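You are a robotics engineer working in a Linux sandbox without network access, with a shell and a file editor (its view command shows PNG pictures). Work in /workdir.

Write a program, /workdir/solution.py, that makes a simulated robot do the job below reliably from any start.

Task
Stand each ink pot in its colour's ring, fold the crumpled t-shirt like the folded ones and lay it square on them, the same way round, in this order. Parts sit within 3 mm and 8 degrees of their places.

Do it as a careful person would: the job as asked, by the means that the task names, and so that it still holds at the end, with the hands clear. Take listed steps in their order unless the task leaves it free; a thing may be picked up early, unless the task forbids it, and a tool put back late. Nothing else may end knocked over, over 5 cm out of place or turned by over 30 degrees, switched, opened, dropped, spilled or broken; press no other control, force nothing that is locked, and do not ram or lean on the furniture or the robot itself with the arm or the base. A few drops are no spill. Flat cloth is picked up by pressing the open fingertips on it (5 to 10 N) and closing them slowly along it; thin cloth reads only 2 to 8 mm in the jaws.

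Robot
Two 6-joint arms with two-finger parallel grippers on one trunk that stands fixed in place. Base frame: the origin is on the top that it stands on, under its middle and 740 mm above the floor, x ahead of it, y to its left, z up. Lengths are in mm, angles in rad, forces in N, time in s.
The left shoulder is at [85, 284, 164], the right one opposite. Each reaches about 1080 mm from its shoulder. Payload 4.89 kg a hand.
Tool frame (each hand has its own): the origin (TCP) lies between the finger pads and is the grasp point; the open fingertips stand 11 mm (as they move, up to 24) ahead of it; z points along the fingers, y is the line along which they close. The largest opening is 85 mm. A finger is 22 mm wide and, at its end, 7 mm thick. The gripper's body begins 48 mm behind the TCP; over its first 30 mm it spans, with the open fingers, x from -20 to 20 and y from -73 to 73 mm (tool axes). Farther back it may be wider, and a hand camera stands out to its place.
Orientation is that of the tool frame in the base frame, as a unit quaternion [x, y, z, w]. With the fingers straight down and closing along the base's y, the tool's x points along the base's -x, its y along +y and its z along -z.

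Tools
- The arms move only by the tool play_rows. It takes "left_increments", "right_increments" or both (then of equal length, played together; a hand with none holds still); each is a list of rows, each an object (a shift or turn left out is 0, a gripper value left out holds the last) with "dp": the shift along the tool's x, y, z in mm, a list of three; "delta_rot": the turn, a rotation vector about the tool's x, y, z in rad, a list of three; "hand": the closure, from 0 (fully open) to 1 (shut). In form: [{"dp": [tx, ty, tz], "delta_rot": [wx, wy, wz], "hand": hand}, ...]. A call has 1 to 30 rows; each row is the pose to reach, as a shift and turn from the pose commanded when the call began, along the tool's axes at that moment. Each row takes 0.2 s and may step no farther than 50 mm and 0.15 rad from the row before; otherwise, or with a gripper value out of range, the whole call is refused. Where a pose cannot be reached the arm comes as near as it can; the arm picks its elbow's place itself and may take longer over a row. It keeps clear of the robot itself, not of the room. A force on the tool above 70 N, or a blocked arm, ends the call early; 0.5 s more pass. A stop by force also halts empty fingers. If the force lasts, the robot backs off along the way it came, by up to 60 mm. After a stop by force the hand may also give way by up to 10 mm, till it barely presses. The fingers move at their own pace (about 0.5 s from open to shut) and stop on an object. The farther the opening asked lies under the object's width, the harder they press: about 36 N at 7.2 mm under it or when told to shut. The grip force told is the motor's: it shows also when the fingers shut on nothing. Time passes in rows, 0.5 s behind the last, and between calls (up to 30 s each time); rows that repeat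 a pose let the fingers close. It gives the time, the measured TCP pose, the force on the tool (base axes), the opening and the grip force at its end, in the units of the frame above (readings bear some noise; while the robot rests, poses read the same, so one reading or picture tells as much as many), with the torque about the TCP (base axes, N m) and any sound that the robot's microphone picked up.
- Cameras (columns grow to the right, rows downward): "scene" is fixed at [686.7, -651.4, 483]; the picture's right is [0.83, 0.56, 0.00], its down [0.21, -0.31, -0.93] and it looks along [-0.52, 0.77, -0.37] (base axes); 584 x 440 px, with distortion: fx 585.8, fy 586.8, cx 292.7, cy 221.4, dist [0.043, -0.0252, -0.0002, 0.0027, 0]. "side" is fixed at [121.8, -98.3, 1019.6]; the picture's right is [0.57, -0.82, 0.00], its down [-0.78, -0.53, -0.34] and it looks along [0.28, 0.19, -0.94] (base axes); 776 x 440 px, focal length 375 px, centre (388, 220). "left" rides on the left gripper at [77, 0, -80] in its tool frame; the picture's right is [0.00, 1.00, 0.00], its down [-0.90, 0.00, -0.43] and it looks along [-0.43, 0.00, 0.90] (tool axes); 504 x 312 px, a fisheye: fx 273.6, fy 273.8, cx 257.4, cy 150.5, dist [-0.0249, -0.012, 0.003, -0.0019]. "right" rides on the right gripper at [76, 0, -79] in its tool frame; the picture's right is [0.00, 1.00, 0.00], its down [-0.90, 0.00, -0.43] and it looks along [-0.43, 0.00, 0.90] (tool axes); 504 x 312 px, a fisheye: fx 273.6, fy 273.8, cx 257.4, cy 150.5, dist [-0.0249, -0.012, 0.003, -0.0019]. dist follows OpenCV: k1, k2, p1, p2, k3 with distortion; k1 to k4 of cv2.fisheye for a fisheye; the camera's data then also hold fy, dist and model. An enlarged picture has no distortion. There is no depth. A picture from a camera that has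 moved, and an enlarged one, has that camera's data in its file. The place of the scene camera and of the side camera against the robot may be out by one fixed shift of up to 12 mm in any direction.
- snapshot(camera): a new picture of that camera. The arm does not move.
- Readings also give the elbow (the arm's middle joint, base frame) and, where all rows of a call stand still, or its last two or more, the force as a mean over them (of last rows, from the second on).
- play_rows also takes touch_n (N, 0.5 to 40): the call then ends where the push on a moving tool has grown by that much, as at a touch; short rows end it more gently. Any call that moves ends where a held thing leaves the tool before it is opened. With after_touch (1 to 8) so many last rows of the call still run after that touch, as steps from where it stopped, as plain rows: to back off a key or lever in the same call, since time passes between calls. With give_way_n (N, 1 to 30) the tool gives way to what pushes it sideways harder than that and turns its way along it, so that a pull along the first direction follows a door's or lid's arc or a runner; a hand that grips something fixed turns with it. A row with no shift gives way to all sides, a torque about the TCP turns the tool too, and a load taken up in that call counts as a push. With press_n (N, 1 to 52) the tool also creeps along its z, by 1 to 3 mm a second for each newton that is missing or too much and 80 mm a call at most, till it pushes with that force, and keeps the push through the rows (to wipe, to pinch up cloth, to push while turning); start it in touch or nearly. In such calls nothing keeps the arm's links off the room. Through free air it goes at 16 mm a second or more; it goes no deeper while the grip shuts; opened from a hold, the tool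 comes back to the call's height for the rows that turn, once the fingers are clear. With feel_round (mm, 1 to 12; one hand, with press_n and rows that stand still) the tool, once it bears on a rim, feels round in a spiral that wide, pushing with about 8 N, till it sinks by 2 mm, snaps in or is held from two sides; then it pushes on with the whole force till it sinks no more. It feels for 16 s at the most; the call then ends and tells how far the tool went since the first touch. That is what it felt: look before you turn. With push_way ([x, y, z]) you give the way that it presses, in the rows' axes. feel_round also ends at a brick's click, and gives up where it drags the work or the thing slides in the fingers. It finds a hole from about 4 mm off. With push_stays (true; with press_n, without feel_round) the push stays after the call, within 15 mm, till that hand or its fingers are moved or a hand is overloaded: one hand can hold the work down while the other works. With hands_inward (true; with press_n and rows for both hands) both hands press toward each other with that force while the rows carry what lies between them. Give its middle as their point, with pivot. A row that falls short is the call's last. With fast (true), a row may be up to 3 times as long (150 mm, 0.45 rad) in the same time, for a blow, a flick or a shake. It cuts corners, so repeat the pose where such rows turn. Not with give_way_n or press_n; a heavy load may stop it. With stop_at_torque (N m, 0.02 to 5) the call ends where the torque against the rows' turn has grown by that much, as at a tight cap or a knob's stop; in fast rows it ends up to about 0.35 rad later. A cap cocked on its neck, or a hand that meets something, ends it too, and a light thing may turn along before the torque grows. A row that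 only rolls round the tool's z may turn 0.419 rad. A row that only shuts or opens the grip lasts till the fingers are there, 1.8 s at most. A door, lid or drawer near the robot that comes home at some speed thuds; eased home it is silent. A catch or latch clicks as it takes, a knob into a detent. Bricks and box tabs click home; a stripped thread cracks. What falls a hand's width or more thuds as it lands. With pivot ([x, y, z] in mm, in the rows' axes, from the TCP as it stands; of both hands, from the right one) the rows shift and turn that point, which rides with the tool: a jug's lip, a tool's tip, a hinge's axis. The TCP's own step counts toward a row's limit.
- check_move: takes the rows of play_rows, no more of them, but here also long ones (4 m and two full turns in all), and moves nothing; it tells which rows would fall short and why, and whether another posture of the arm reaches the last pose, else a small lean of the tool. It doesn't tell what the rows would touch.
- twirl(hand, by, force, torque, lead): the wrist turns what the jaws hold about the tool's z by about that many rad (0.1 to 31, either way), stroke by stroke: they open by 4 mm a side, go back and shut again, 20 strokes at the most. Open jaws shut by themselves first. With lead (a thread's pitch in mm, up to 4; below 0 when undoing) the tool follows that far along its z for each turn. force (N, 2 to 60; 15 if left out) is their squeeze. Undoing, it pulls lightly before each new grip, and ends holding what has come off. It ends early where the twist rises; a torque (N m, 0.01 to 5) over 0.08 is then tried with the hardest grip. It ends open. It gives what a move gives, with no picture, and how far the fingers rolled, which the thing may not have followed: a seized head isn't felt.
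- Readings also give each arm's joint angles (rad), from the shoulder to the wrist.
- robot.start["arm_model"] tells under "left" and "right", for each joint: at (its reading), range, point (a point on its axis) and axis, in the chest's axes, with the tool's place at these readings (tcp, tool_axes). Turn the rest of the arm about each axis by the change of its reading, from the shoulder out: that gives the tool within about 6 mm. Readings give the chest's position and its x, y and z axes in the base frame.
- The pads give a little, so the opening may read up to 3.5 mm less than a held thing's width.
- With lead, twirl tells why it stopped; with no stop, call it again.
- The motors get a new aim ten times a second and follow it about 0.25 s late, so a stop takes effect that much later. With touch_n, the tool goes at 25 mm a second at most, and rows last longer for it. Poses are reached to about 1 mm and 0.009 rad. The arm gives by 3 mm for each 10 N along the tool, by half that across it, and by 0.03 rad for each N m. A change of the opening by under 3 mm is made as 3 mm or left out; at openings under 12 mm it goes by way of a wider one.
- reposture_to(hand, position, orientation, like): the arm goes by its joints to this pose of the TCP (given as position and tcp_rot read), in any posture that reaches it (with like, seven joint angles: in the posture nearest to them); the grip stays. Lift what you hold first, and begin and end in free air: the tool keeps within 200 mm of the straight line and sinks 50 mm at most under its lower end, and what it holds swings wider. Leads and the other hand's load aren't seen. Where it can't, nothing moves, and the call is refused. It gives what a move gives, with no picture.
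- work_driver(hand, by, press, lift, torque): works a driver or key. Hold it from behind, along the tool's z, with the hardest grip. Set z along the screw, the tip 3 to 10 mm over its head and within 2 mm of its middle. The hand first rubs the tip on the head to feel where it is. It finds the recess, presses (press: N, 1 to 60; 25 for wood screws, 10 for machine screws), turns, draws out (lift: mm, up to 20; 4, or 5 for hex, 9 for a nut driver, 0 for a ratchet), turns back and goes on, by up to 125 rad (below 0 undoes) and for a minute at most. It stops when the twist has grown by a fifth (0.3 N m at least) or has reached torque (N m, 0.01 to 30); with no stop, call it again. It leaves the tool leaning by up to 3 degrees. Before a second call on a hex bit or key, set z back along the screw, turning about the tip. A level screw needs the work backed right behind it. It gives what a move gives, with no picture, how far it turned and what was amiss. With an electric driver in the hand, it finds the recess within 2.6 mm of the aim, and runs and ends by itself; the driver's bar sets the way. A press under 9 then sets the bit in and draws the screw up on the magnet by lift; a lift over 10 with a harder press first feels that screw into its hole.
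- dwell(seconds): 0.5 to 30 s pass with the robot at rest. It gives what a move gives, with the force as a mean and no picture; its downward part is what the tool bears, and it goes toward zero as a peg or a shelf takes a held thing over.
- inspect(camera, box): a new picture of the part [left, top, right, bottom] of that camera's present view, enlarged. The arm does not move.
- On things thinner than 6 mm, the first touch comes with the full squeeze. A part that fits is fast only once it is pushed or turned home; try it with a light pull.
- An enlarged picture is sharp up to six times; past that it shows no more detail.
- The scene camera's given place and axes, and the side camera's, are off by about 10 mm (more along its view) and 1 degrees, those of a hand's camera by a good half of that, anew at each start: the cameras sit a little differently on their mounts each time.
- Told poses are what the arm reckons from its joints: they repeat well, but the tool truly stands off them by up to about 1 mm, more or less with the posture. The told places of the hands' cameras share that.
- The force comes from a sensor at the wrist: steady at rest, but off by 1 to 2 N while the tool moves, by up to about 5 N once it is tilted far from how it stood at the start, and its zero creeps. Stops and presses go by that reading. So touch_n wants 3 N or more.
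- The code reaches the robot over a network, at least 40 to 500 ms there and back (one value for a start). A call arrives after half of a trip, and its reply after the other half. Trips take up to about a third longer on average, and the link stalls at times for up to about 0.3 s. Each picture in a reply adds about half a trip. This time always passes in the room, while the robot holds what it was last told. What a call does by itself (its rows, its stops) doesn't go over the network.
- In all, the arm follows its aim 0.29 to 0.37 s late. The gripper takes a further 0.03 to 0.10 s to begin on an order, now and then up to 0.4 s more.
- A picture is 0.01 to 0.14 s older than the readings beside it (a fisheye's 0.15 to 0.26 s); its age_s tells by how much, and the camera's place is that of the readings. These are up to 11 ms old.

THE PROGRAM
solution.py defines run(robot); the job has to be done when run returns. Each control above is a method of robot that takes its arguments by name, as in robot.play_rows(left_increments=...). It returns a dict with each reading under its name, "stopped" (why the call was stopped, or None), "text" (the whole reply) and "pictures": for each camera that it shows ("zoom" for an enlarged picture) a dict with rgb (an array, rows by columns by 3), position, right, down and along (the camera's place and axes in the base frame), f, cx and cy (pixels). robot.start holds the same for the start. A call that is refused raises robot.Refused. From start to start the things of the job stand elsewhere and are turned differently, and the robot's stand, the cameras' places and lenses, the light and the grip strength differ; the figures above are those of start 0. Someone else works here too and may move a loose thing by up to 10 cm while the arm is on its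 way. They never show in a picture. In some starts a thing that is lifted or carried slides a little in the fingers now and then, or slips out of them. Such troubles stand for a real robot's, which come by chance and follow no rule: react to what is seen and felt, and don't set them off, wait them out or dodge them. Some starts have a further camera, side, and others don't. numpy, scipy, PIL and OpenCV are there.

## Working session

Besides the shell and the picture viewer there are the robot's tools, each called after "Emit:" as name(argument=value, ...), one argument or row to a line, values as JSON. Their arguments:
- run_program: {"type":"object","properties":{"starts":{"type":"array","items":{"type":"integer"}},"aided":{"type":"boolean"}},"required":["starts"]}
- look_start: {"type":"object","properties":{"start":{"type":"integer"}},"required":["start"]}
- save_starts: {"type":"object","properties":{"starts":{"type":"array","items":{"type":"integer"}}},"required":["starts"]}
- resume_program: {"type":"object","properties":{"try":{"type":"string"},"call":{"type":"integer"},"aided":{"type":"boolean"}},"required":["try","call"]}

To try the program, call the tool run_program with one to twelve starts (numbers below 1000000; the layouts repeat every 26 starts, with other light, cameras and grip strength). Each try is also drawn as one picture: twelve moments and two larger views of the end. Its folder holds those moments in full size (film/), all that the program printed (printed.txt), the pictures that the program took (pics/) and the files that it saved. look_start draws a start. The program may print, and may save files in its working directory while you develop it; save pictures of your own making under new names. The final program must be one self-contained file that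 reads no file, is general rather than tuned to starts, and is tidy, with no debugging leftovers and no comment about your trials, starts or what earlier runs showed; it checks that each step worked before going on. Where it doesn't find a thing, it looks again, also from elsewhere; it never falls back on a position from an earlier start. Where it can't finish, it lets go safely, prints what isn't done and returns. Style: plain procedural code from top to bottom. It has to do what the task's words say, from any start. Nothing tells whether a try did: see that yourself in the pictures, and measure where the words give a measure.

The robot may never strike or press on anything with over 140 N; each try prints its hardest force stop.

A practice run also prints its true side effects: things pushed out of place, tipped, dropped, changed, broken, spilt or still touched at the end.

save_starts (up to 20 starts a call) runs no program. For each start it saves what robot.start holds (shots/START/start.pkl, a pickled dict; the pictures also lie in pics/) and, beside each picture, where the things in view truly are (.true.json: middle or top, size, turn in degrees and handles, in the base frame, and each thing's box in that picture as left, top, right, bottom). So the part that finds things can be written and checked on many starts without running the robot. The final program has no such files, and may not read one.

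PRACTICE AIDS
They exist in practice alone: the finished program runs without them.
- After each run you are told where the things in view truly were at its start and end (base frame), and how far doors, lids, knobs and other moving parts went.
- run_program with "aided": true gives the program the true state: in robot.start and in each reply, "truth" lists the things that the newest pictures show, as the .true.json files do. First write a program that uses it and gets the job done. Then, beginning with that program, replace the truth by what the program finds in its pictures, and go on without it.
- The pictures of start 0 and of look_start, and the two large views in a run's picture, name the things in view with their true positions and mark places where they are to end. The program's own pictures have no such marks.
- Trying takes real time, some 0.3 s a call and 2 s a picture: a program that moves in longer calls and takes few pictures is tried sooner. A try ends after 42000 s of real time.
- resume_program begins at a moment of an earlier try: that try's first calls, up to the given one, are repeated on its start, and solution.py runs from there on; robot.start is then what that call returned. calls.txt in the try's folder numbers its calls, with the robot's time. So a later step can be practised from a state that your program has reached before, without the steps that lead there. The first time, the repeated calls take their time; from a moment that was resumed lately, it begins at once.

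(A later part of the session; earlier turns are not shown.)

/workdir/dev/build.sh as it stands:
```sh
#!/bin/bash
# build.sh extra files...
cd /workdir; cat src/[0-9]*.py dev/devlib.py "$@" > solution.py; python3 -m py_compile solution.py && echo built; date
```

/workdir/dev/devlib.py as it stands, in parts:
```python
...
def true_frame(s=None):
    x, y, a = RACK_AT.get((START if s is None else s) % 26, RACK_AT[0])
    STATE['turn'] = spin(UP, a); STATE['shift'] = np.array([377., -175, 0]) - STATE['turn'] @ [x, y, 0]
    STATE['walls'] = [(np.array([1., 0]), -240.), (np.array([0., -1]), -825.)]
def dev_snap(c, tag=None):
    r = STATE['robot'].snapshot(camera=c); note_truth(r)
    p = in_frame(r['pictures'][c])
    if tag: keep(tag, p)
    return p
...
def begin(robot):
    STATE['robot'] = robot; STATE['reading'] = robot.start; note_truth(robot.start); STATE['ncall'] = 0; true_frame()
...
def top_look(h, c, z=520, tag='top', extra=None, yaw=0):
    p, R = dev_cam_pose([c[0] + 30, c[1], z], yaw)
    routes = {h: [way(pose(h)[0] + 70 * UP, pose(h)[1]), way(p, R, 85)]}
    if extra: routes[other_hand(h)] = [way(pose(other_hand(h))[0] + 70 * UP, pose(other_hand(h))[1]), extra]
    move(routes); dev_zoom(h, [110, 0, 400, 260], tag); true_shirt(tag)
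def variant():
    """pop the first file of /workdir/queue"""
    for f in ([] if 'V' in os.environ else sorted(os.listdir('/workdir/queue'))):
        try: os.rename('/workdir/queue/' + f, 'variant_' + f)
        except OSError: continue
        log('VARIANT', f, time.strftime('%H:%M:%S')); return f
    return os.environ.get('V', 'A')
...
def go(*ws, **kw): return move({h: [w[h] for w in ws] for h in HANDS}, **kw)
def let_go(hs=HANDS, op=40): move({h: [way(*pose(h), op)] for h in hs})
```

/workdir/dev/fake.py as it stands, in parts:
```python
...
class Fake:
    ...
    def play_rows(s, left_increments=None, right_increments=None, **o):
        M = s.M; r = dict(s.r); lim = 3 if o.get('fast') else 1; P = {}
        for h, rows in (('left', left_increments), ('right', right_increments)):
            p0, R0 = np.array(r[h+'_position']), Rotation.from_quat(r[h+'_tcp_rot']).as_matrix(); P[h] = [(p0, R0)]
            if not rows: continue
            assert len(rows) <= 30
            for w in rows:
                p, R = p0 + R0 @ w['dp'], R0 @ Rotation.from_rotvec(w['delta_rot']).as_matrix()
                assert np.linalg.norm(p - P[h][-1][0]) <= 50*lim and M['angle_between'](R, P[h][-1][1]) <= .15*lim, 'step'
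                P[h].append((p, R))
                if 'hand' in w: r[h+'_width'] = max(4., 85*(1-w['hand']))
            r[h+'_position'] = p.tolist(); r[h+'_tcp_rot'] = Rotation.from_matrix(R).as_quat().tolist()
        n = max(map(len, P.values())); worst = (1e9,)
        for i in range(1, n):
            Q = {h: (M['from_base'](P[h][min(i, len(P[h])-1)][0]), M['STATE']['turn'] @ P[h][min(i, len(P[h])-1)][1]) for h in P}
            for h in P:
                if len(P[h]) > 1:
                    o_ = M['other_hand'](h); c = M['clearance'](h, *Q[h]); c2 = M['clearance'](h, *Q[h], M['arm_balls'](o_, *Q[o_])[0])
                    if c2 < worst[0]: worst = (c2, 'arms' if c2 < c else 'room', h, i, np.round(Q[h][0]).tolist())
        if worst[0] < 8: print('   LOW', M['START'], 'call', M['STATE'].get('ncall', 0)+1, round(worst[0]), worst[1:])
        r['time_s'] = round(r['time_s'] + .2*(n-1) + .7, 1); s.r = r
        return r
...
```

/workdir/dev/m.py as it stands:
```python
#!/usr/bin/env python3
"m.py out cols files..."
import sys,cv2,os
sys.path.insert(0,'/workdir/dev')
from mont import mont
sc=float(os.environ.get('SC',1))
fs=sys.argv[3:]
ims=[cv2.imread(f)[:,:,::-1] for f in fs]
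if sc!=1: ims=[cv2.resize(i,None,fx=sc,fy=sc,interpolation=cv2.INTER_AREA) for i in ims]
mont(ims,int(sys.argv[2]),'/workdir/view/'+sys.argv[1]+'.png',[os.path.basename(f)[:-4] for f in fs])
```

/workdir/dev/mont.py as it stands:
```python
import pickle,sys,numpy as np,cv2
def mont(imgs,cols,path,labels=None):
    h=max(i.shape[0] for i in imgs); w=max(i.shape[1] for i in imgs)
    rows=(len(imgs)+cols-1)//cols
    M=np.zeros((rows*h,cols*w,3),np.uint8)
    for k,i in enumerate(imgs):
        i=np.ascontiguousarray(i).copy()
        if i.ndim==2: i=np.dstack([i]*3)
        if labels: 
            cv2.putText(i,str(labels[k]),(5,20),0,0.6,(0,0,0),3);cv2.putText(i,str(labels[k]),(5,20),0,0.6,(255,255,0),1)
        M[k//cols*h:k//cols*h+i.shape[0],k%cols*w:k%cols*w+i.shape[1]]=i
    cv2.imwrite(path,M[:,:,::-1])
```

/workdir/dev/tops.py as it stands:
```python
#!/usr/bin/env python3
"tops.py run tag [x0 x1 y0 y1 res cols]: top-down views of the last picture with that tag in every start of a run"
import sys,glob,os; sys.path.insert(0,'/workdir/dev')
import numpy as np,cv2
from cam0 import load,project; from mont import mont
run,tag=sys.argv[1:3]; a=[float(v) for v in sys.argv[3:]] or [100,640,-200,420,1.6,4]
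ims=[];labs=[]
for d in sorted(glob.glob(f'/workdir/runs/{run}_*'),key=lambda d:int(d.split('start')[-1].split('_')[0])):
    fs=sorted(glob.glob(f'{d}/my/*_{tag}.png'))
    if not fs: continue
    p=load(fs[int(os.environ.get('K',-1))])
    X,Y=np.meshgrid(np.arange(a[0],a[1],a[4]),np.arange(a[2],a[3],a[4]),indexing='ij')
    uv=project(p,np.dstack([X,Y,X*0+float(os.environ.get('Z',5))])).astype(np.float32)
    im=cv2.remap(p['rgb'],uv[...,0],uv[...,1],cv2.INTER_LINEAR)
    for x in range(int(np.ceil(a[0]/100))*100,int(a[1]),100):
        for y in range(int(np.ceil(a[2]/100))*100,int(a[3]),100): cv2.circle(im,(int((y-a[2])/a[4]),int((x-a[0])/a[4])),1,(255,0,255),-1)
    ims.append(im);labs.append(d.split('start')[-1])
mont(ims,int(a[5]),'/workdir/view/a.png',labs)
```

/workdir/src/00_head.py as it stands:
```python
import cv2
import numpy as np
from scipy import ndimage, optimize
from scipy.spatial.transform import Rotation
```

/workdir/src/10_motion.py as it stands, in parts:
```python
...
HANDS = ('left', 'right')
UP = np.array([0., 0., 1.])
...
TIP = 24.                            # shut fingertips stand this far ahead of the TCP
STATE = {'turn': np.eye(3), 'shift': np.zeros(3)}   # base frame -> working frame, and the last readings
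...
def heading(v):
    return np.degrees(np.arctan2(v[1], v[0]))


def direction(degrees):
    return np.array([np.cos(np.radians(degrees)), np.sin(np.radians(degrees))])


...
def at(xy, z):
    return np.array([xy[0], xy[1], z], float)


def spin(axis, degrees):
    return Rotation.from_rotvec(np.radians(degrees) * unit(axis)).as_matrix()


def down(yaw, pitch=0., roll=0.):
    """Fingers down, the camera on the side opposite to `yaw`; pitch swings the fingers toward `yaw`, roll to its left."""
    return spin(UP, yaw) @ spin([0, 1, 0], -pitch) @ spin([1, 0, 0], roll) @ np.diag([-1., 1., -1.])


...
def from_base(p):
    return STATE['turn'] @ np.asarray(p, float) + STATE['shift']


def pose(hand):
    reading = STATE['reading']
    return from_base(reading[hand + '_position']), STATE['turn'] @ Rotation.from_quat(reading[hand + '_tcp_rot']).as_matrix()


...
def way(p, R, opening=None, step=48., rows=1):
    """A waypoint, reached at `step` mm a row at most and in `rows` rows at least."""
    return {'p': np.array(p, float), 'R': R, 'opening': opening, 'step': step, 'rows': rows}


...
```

View /workdir/view/a.png

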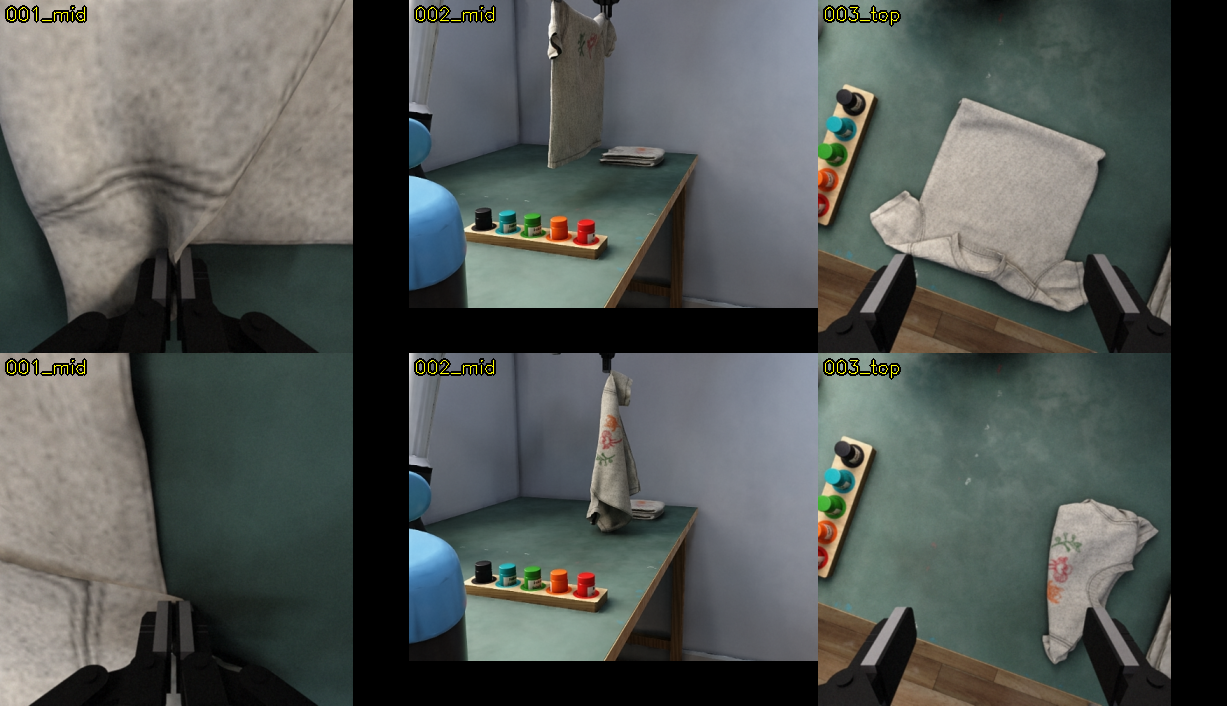

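```bash
cd /workdir
cat > dev/x2.py <<'E'
def run(robot):
    begin(robot); v = variant()
    def pair(x, z, span=410, **kw):
        return {h: way([x, 170 + s * span / 2, z], down(0), **kw) for h, s in (('left', 1), ('right', -1))}
    if v == 'A':
        go(*[pair(x, z, step=149) for x, z in ((480, 390), (540, 360), (540, 290), (430, 210), (300, 160), (310, 120), (360, 65), (390, 36))], fast=True)
    elif v == 'B':
        go(pair(540, 340), pair(530, 290), pair(400, 190), pair(290, 160), pair(290, 140, step=15), pair(350, 110, step=30), pair(410, 40, step=30))
    elif v == 'C':
        go(*[pair(x, z, step=149) for x, z in ((480, 390), (540, 360), (540, 290), (440, 220), (295, 190), (295, 60), (310, 36))], fast=True)
    dev_snap('scene', 'mid')
    let_go(op=45)
    top_look('left', (350, 170), extra=way([500, -250, 300], down(45)), yaw=20)
E
dev/build.sh dev/x2.py; touch queue/A queue/B queue/C
```

```text
built
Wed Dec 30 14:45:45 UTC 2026
```

Emit:
resume_program(
  try="007_start1",
  call=51,
  aided=true,
)

```text
start 1: the program ran to its end; ended at 99 s after 5 calls; force stops 0; side effects: none; picture: runs/015_start1/film.png
truly, at the start (base frame, mm): red ink pot middle [381.0, 58.0, 25.0], turned 75.0 degrees; orange ink pot middle [442.0, -134.0, 25.0], turned -171.0 degrees; green ink pot middle [552.0, 36.0, 25.0], turned 86.0 degrees; teal ink pot middle [452.0, 34.0, 25.0], turned 47.0 degrees; black ink pot middle [499.0, -10.0, 25.0], turned 166.0 degrees; crumpled cream t-shirt middle [588.0, 244.0, 21.0], its own corners (two of the hem, then the upper outer ends) [[618.0, 215.0, 3.0], [639.0, 226.0, 2.0], [631.0, 330.0, 1.0], [629.0, 113.0, 2.0]], the middle of its top edge [561.0, 202.0, 1.0], 29% lying open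; folded cream t-shirt middle [832.0, 532.0, 31.0], turned 46.0 degrees; folded cream t-shirt middle [822.0, 537.0, 10.0], turned 44.0 degrees
truly, at the end (base frame, mm): red ink pot middle [362.0, -113.0, 30.0], turned 74.0 degrees; orange ink pot middle [324.0, -74.0, 30.0], turned -171.0 degrees; green ink pot middle [285.0, -36.0, 30.0], turned 41.0 degrees; teal ink pot middle [247.0, 2.0, 30.0], turned 47.0 degrees; black ink pot middle [209.0, 41.0, 30.0], turned 163.0 degrees; crumpled cream t-shirt middle [519.0, 217.0, 9.0], its own corners (two of the hem, then the upper outer ends) [[470.0, 44.0, 2.0], [685.0, 267.0, 2.0], [681.0, 349.0, 7.0], [387.0, 31.0, 3.0]], the middle of its top edge [458.0, 268.0, 8.0], 41% lying open; ink pot rack middle [285.0, -36.0, 10.0], turned 45.0 degrees
```

Emit:
resume_program(
  try="007_start1",
  call=51,
  aided=true,
)

```text
start 1: the program ran to its end; ended at 102 s after 5 calls; force stops 0; side effects: none; picture: runs/016_start1/film.png
truly, at the start (base frame, mm): red ink pot middle [381.0, 58.0, 25.0], turned 75.0 degrees; orange ink pot middle [442.0, -134.0, 25.0], turned -171.0 degrees; green ink pot middle [552.0, 36.0, 25.0], turned 86.0 degrees; teal ink pot middle [452.0, 34.0, 25.0], turned 47.0 degrees; black ink pot middle [499.0, -10.0, 25.0], turned 166.0 degrees; crumpled cream t-shirt middle [588.0, 244.0, 21.0], its own corners (two of the hem, then the upper outer ends) [[618.0, 215.0, 3.0], [639.0, 226.0, 2.0], [631.0, 330.0, 1.0], [629.0, 113.0, 2.0]], the middle of its top edge [561.0, 202.0, 1.0], 29% lying open; folded cream t-shirt middle [832.0, 532.0, 31.0], turned 46.0 degrees; folded cream t-shirt middle [822.0, 537.0, 10.0], turned 44.0 degrees
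truly, at the end (base frame, mm): red ink pot middle [362.0, -113.0, 30.0], turned 74.0 degrees; orange ink pot middle [324.0, -74.0, 30.0], turned -171.0 degrees; green ink pot middle [285.0, -36.0, 30.0], turned 41.0 degrees; teal ink pot middle [247.0, 2.0, 30.0], turned 47.0 degrees; black ink pot middle [209.0, 41.0, 30.0], turned 163.0 degrees; crumpled cream t-shirt middle [530.0, 205.0, 10.0], its own corners (two of the hem, then the upper outer ends) [[470.0, 47.0, 2.0], [681.0, 269.0, 2.0], [696.0, 336.0, 7.0], [400.0, 14.0, 3.0]], the middle of its top edge [474.0, 251.0, 12.0], 39% lying open; ink pot rack middle [285.0, -36.0, 10.0], turned 45.0 degrees
```

Emit:
resume_program(
  try="007_start1",
  call=51,
  aided=true,
)

```text
start 1: the program ran to its end; ended at 98 s after 5 calls; force stops 0; side effects: none; picture: runs/017_start1/film.png
truly, at the start (base frame, mm): red ink pot middle [381.0, 58.0, 25.0], turned 75.0 degrees; orange ink pot middle [442.0, -134.0, 25.0], turned -171.0 degrees; green ink pot middle [552.0, 36.0, 25.0], turned 86.0 degrees; teal ink pot middle [452.0, 34.0, 25.0], turned 47.0 degrees; black ink pot middle [499.0, -10.0, 25.0], turned 166.0 degrees; crumpled cream t-shirt middle [588.0, 244.0, 21.0], its own corners (two of the hem, then the upper outer ends) [[618.0, 215.0, 3.0], [639.0, 226.0, 2.0], [631.0, 330.0, 1.0], [629.0, 113.0, 2.0]], the middle of its top edge [561.0, 202.0, 1.0], 29% lying open; folded cream t-shirt middle [832.0, 532.0, 31.0], turned 46.0 degrees; folded cream t-shirt middle [822.0, 537.0, 10.0], turned 44.0 degrees
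truly, at the end (base frame, mm): red ink pot middle [362.0, -113.0, 30.0], turned 74.0 degrees; orange ink pot middle [324.0, -74.0, 30.0], turned -171.0 degrees; green ink pot middle [285.0, -36.0, 30.0], turned 41.0 degrees; teal ink pot middle [247.0, 2.0, 30.0], turned 47.0 degrees; black ink pot middle [209.0, 41.0, 30.0], turned 163.0 degrees; crumpled cream t-shirt middle [489.0, 250.0, 12.0], its own corners (two of the hem, then the upper outer ends) [[482.0, 37.0, 2.0], [694.0, 267.0, 2.0], [623.0, 410.0, 4.0], [341.0, 96.0, 6.0]], the middle of its top edge [420.0, 304.0, 2.0], 53% lying open; ink pot rack middle [285.0, -36.0, 10.0], turned 45.0 degrees
```

```bash
cd /workdir; for d in runs/01[567]*; do cat $d/log.txt | cut -c1-200; done; SC=0.7 python3 dev/m.py a 3 runs/01[567]*/my/*mid.png runs/01[567]*/my/*top.png
```

```text
VARIANT A 15:00:07
  #1 t=93.0 real=881 rows=8 {'fast': True} l:[391, 374, 36] err=1.5 F=[-0.4, -2.2, -0.4] w=5.2 g=31.1 r:[391, -35, 37] err=1.2 F=[-0.6, 1.3, 0.7] w=6.4 g=5.6  
  #3 t=95.2 real=943 rows=1  l:[391, 375, 35] err=1.0 F=[-0.1, -0.6, -0.1] w=45.2 g=0.0 r:[391, -34, 36] err=1.1 F=[-0.4, -0.1, 0.4] w=45.6 g=0.0  
  #4 t=98.9 real=1016 rows=10  l:[413, 182, 415] err=0.6 F=[-0.4, -0.2, 0.6] w=85.2 g=0.0 r:[499, -251, 300] err=1.4 F=[-0.1, -0.0, 0.2] w=45.6 g=0.1  
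top TRUTH open 0.41 top 36.0 {'centre': [364, 169, 9], 'own_corners': [[451, 12, 2], [446, 322, 2], [385, 377, 7], [402, -55, 3]], 'neck': [284, 162, 8]} {}
VARIANT B 15:05:51
  #1 t=95.7 real=231 rows=22  l:[411, 374, 40] err=1.4 F=[-0.1, -1.8, 0.3] w=5.2 g=31.1 r:[411, -35, 40] err=0.9 F=[-0.1, 1.3, 0.2] w=6.4 g=5.6  
  #3 t=97.9 real=275 rows=1  l:[410, 375, 40] err=1.0 F=[0.1, -0.6, -0.3] w=45.2 g=0.1 r:[410, -35, 40] err=0.8 F=[0.1, -0.5, 0.4] w=45.6 g=0.0  
  #4 t=101.5 real=307 rows=10  l:[412, 180, 414] err=2.8 F=[-0.4, -0.6, 0.6] w=85.2 g=0.1 r:[500, -248, 301] err=1.9 F=[-0.4, -0.2, 0.4] w=45.6 g=0.2  
top TRUTH open 0.39 top 37.0 {'centre': [380, 169, 10], 'own_corners': [[449, 15, 2], [441, 321, 2], [405, 379, 7], [423, -58, 3]], 'neck': [308, 162, 12]} {}
VARIANT C 15:11:46
  #1 t=92.8 real=145 rows=7 {'fast': True} l:[310, 375, 36] err=0.6 F=[0.3, -2.1, 0.3] w=5.2 g=31.1 r:[311, -35, 37] err=1.2 F=[0.1, 1.8, 0.4] w=6.4 g=5.7  
  #3 t=95.1 real=196 rows=1  l:[311, 375, 35] err=0.3 F=[0.1, -0.8, -0.1] w=45.2 g=0.1 r:[310, -35, 36] err=1.7 F=[0.3, -0.3, 0.6] w=45.6 g=0.1  
  #4 t=98.1 real=223 rows=10  l:[413, 181, 415] err=1.2 F=[-0.4, -0.3, 0.8] w=85.2 g=0.0 r:[500, -249, 300] err=0.6 F=[-0.4, -0.0, 0.2] w=45.6 g=0.0  
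top TRUTH open 0.53 top 47.0 {'centre': [319, 171, 12], 'own_corners': [[465, 16, 2], [452, 328, 2], [301, 379, 4], [323, -42, 6]], 'neck': [232, 161, 2]} {}
```

View /workdir/view/a.png

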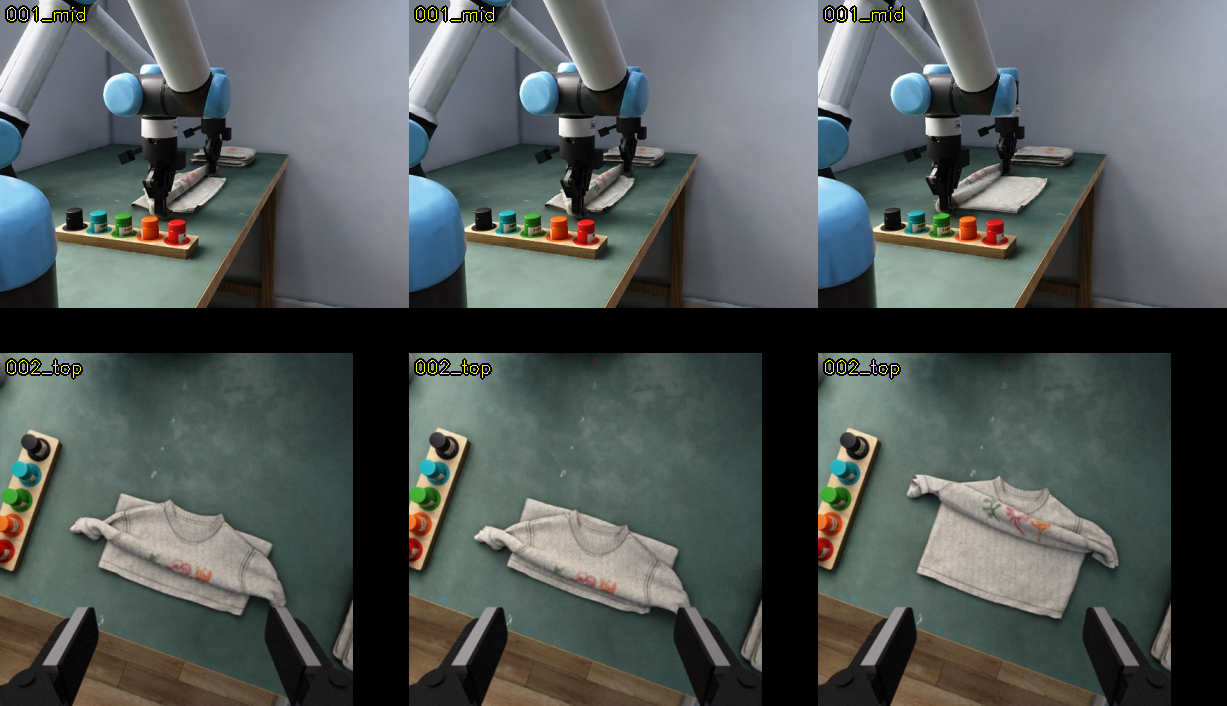

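```bash
cd /workdir
python3 dev/tops.py 017 top 180 500 -100 420 0.65 1
```

```text
(no output)
```

View /workdir/view/a.png

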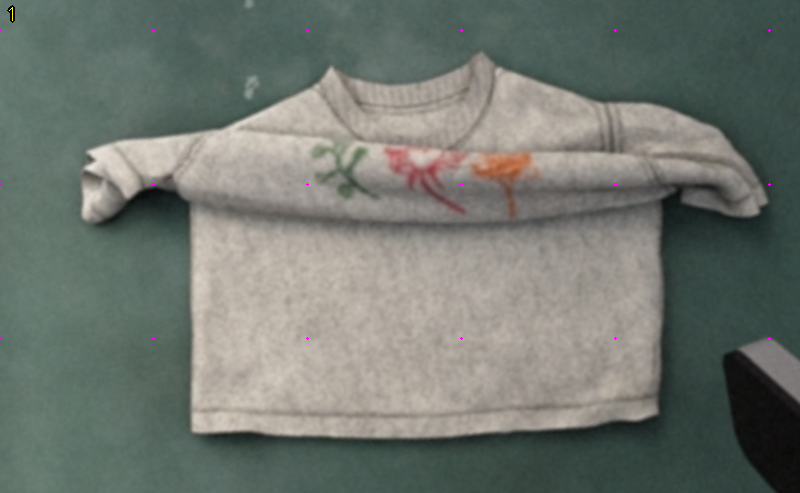

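```bash
cd /workdir; cat > src/20_arm.py <<'E'

# ---------------------------------------------------------------- the arms' shape, and room for it

ARM_BASE = {'left': (60., 420., 164.), 'right': (60., -420., 164.)}     # where the first two axes meet
UPPER_ARM, FOREARM, WRIST_SIDE, WRIST, TOOL = 425., 392., 133.5, 100., 242.
HAND_BALLS = np.array([[0, 0, -195, 48], [0, 0, -150, 44], [0, 0, -110, 42], [0, 25, -65, 36], [0, -25, -65, 36],
                       [85, 0, -92, 26], [-60, 0, -115, 30], [0, 0, -15, 22]], float)      # x, y, z, radius in tool axes
TRUNK_BALLS = np.array([[0, 0, 25, 55], [0, 0, 75, 48], [25, 0, 118, 40], [-80, 0, 118, 40]]
                       + [[-15 - 0.17 * (z - 130), 0, z, 32] for z in range(150, 900, 50)], float)
ARM_RADII = np.r_[76, 68, 72, 72, 62, 62, [52] * 4, [46] * 4, [50] * 3, 52, HAND_BALLS[:, 3]]


def arm_balls(hand, p, R):
    """Balls (x, y, z, radius) that cover the arm with its tool at each of these poses, and the room left in its joints (mm)."""
    p, R = np.reshape(p, (-1, 3)), np.reshape(R, (-1, 3, 3))
    base = from_base(ARM_BASE[hand]) + 0 * p
    side = -1. if hand == 'left' else 1.
    wrist = p - TOOL * R[:, :, 2]
    x, y, _ = (wrist - base).T
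    radius = np.hypot(x, y)
    swing = np.arctan2(y, x) - side * np.arcsin(WRIST_SIDE / np.maximum(radius, WRIST_SIDE + 1))
    out = np.c_[np.cos(swing), np.sin(swing), 0 * swing]
    across = side * np.cross(UP, out)
    link = side * np.cross(R[:, :, 2], across)
    bend = np.linalg.norm(link, axis=1)
    link /= np.maximum(bend, 1e-6)[:, None]
    forearm_end = wrist - WRIST_SIDE * across - WRIST * link
    h, v = ((forearm_end - base) * out).sum(1), (forearm_end - base)[:, 2]
    span = np.hypot(h, v)
    lift = np.arctan2(v, h) + np.arccos(np.clip((UPPER_ARM ** 2 + span ** 2 - FOREARM ** 2) / (2 * UPPER_ARM * span), -1, 1))
    upper = UPPER_ARM * (np.cos(lift)[:, None] * out + np.sin(lift)[:, None] * UP)
    roll = np.arctan2((R[:, :, 1] * link).sum(1), -(R[:, :, 0] * link).sum(1))
    room = np.min([3 * (UPPER_ARM + FOREARM - 2 - span), span - 150, radius - WRIST_SIDE - 40,
                   300 * (2.95 - abs(roll)), 300 * (bend - 0.3)], axis=0)
    elbow, shoulder = base + upper, base + 138 * across
    centres = [base - 100 * UP, base, shoulder, elbow + 140 * across, elbow + 65 * across, elbow]
    centres += [shoulder + t * upper for t in (0.2, 0.4, 0.6, 0.8)]
    centres += [elbow + t * (forearm_end - elbow) for t in (0.2, 0.4, 0.6, 0.8)]
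    centres += [forearm_end + t * across for t in (-10, 65, WRIST_SIDE)] + [wrist]
    centres += [p + R @ ball[:3] for ball in HAND_BALLS]
    return np.dstack([np.stack(centres, 1), np.tile(ARM_RADII, (len(p), 1))]), room


def gap_between(a, b):
    """Least gap between two sets of balls, over any leading axes."""
    square = (a[..., :3] ** 2).sum(-1)[..., :, None] + (b[..., :3] ** 2).sum(-1)[..., None, :] - 2 * a[..., :3] @ np.swapaxes(b[..., :3], -1, -2)
    return (np.sqrt(np.maximum(square, 0)) - a[..., :, None, 3] - b[..., None, :, 3]).min((-1, -2))


def clearances(hand, p, R, other=None):
    """Least room (mm) that the arm has at each pose: in its joints, to the walls, the table, the trunk, itself and `other` balls."""
    balls, room = arm_balls(hand, p, R)
    moving = balls[:, 2:]
    rooms = [room, (moving[:, :-1, 2] - moving[:, :-1, 3]).min(1) + 20, gap_between(balls[:, 15:], balls[:, [0, 1, 2, 6, 7, 8, 9]]),
             gap_between(moving, np.c_[TRUNK_BALLS[:, :3] @ STATE['turn'].T + STATE['shift'], TRUNK_BALLS[:, 3]])]
    rooms += [(moving[..., :2] @ normal - offset - moving[..., 3]).min(1) for normal, offset in STATE.get('walls', [])]
    if other is not None:
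        rooms.append(gap_between(moving, other))
    return np.min(rooms, axis=0)


def clearance(hand, p, R, other=None):
    return float(clearances(hand, p, R, other).min())


def balls_now(hand):
    return arm_balls(hand, *pose(hand))[0][0]


def other_hand(hand):
    return 'right' if hand == 'left' else 'left'


def outward(hand, p):
    """Heading from the arm's foot to p."""
    return heading(np.asarray(p)[:2] - from_base(ARM_BASE[hand])[:2])


def leaning(hand, p, yaw, need=25., most=55):
    """The most upright orientation with this yaw that gives the arm room at p; it leans toward or away from the arm's foot."""
    axis = at(direction(outward(hand, p) - 90), 0)
    options = np.array([spin(axis, lean) @ down(yaw) for lean in sorted(range(-most, most + 1, 5), key=abs)])
    return options[np.argmax(np.minimum(clearances(hand, np.tile(p, (len(options), 1)), options), need))]
E
sed -i "s/M\['arm_balls'\](o_, \*Q\[o_\])\[0\])/M['arm_balls'](o_, *Q[o_])[0][0])/" dev/fake.py
cat > dev/plan0.py <<'E'
import sys,os,itertools; os.makedirs('/tmp/p_start0',exist_ok=True); os.chdir('/tmp/p_start0')
for f in ('src/00_head.py','src/10_motion.py','src/20_arm.py','dev/devlib.py'): exec(open('/workdir/'+f).read())
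# frames: (u,v,z) of fingertips for point 0 and point 1; closing heading in shirt frame
sym=lambda fr:[((u,v,z),(u,-v,z)) for u,v,z in fr]
ACT={'lay':(sym([(-200,100,450),(-370,100,440),(-10,100,10)]),0),
 'sleeves':(sym([(-110,205,0),(-110,110,100)]),90),
 'hem':(sym([(-408,135,0),(-408,55,15)]),90),
 'sideL':([((-110,205,0),(-408,135,0)),((-110,-15,20),(-408,55,15))],90),
 'sideR':([((-110,-205,0),(-408,-135,0)),((-110,15,20),(-408,-55,15))],90),
 'half':(sym([(-15,62,0),(-200,62,180),(-415,62,20)]),0)}
PIT=[-30,-15,0,15,30]
def score(name,c,th):
    fr,cl=ACT[name]; T=spin(UP,th); tips=np.array(fr,float)@T.T+at(c,0)
    Rs=np.array([down(th+cl+90+f,p) for f in (0,180) for p in PIT]); pen=np.array([abs(p)/3 for f in (0,180) for p in PIT])
    best=-1e9
    for hs in (HANDS,HANDS[::-1]):
        B=[];C=[]
        for k,h in enumerate(hs):
            P=tips[None,:,k]-TIP*Rs[:,None,:,2]; RR=np.repeat(Rs[:,None],len(fr),1)
            cc=clearances(h,P,RR).reshape(len(Rs),-1).min(1); C.append(cc)
            if cc.max()<-20: break
            B.append(arm_balls(h,P,RR)[0].reshape(len(Rs),len(fr),-1,4))
        if len(B)<2: best=max(best,min(c_.max() for c_ in C)-10); continue
        g=gap_between(B[0][:,None],B[1][None]).min(-1)
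        s=np.minimum(np.minimum(np.minimum(C[0][:,None],C[1][None]),g),30)-np.maximum(pen[:,None],pen[None])
        best=max(best,s.max())
    return best
OUT=np.array([(-425,145),(-425,-145),(-160,158),(-160,-158),(-150,205),(-150,-205),(-75,232),(-75,-232),(10,55),(10,-55),(-25,135),(-25,-135),(-290,152),(-290,-152),(-425,0),(-425,70),(-425,-70)],float)
def free(c,th):
    q=OUT@spin(UP,th)[:2,:2].T+c
    box=lambda x0,x1,y0,y1: np.maximum(np.maximum(x0-q[:,0],q[:,0]-x1),np.maximum(y0-q[:,1],q[:,1]-y1)).min()
    d=[572-q[:,0].max(),box(237,517,-207,-143)-20,box(247,477,520,710)-20]
    for b,r in ((ARM_BASE['left'],80),(ARM_BASE['right'],80),((0,0,0),60)):
        b=from_base(b)[:2]; d.append(np.linalg.norm(q-b,axis=1).min()-r)
        l=(b-c)@spin(UP,th)[:2,:2]
        if -425<l[0]<0 and abs(l[1])<160: d.append(-50)
    l=(np.array([377,-175])-c)@spin(UP,th)[:2,:2]
    if -425<l[0]<0 and abs(l[1])<160: d.append(-50)
    return min(d)
for s in (0,3,5,22,23,9,1,2,12):
    true_frame(s); res={'sym':[], 'side':[]}
    for th in range(-180,180,15):
        for x in range(200,480,25):
            for y in list(range(-600,-350,30))+list(range(0,400,30)):
                c=np.array([x,y])+212*direction(th)
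                if free(c,th)<0: continue
                a=score('half',c,th)
                if a<-5: continue
                l=score('lay',c,th)
                if l<-5: continue
                S={n:score(n,c,th) for n in ('sleeves','hem','sideL','sideR')}
                res['sym'].append((round(min(a,l,S['sleeves'],S['hem'])),th,x,y)); res['side'].append((round(min(a,l,S['sideL'],S['sideR'])),th,x,y))
    for k,v in res.items():
        byth={}
        for r in sorted(v): byth[r[1]]=r
        print(s,k,sum(r[0]>5 for r in v),sorted(byth.values(),reverse=True)[:6],flush=True)
E
time python3 dev/plan0.py
```

```text
0 sym 1 [(12, -180, 350, 90), (-1, 30, 325, 120), (-3, 15, 300, 90), (-5, -135, 275, 180), (-6, 0, 350, 120), (-13, -165, 325, 150)]
0 side 5 [(12, 15, 325, 90), (12, -180, 350, 90), (8, 30, 325, 120), (5, -45, 275, 120), (1, 45, 300, 180), (-5, 0, 350, 120)]
3 sym 5 [(15, 105, 375, 180), (15, -105, 375, 120), (15, -180, 350, 150), (-5, 90, 325, 120), (-5, -90, 325, 180), (-6, 165, 325, 90)]
3 side 15 [(20, -60, 300, 210), (15, 105, 375, 180), (15, 0, 350, 150), (15, -105, 375, 120), (15, -180, 350, 150), (12, 75, 300, 150)]
5 sym 0 [(2, -105, 375, 120), (-3, 15, 325, 150), (-4, 30, 325, 210), (-16, -45, 300, 150), (-17, -60, 300, 120), (-25, -165, 325, 180)]
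5 side 5 [(20, -60, 300, 120), (8, 15, 325, 120), (7, -45, 300, 150), (-4, 30, 325, 210), (-5, -105, 375, 120), (-28, -165, 325, 150)]
22 sym 0 [(-26, -60, 300, 120)]
22 side 0 [(-9, -60, 300, 120)]
23 sym 23 [(20, -105, 375, 150), (15, -165, 325, 150), (15, -180, 350, 120), (10, 105, 375, 150), (9, 90, 325, 150), (9, 75, 300, 150)]
23 side 39 [(20, 75, 300, 150), (20, -60, 300, 150), (20, -105, 375, 150), (15, -165, 325, 150), (15, -180, 350, 120), (13, 15, 325, 150)]
9 sym 26 [(20, -165, 325, 300), (20, -180, 350, 270), (16, 90, 325, 120), (14, -150, 300, 240), (9, 120, 325, 210), (9, 105, 300, 120)]
9 side 24 [(20, -165, 325, 240), (20, -180, 350, 270), (16, 90, 325, 120), (15, 0, 350, 180), (12, 30, 325, 210), (12, 15, 325, 150)]
1 sym 47 [(20, 135, 300, 150), (20, 0, 350, 240), (20, -150, 300, 240), (20, -165, 325, 300), (20, -180, 350, 240), (9, 45, 300, 210)]
1 side 16 [(20, 30, 325, 180), (20, -180, 350, 150), (18, -165, 325, 150), (12, 45, 300, 210), (12, 15, 325, 150), (11, 135, 300, 150)]
2 sym 2 [(9, 120, 325, -480), (7, -180, 350, -450), (-6, 105, 375, -480), (-18, -30, 325, -510)]
2 side 5 [(20, 105, 375, -480), (8, -30, 325, -510), (3, 120, 325, -480), (-1, -180, 350, -450)]
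12 sym 6 [(20, -180, 350, -450), (9, 120, 325, -480), (9, 105, 375, -480), (-3, -105, 375, -480), (-18, -30, 325, -540)]
12 side 10 [(20, -180, 350, -450), (19, 105, 375, -540), (11, 120, 325, -480), (9, -30, 325, -570), (-3, -105, 375, -480)]
real	0m48.939s
user	0m42.363s
sys	0m5.836s
```

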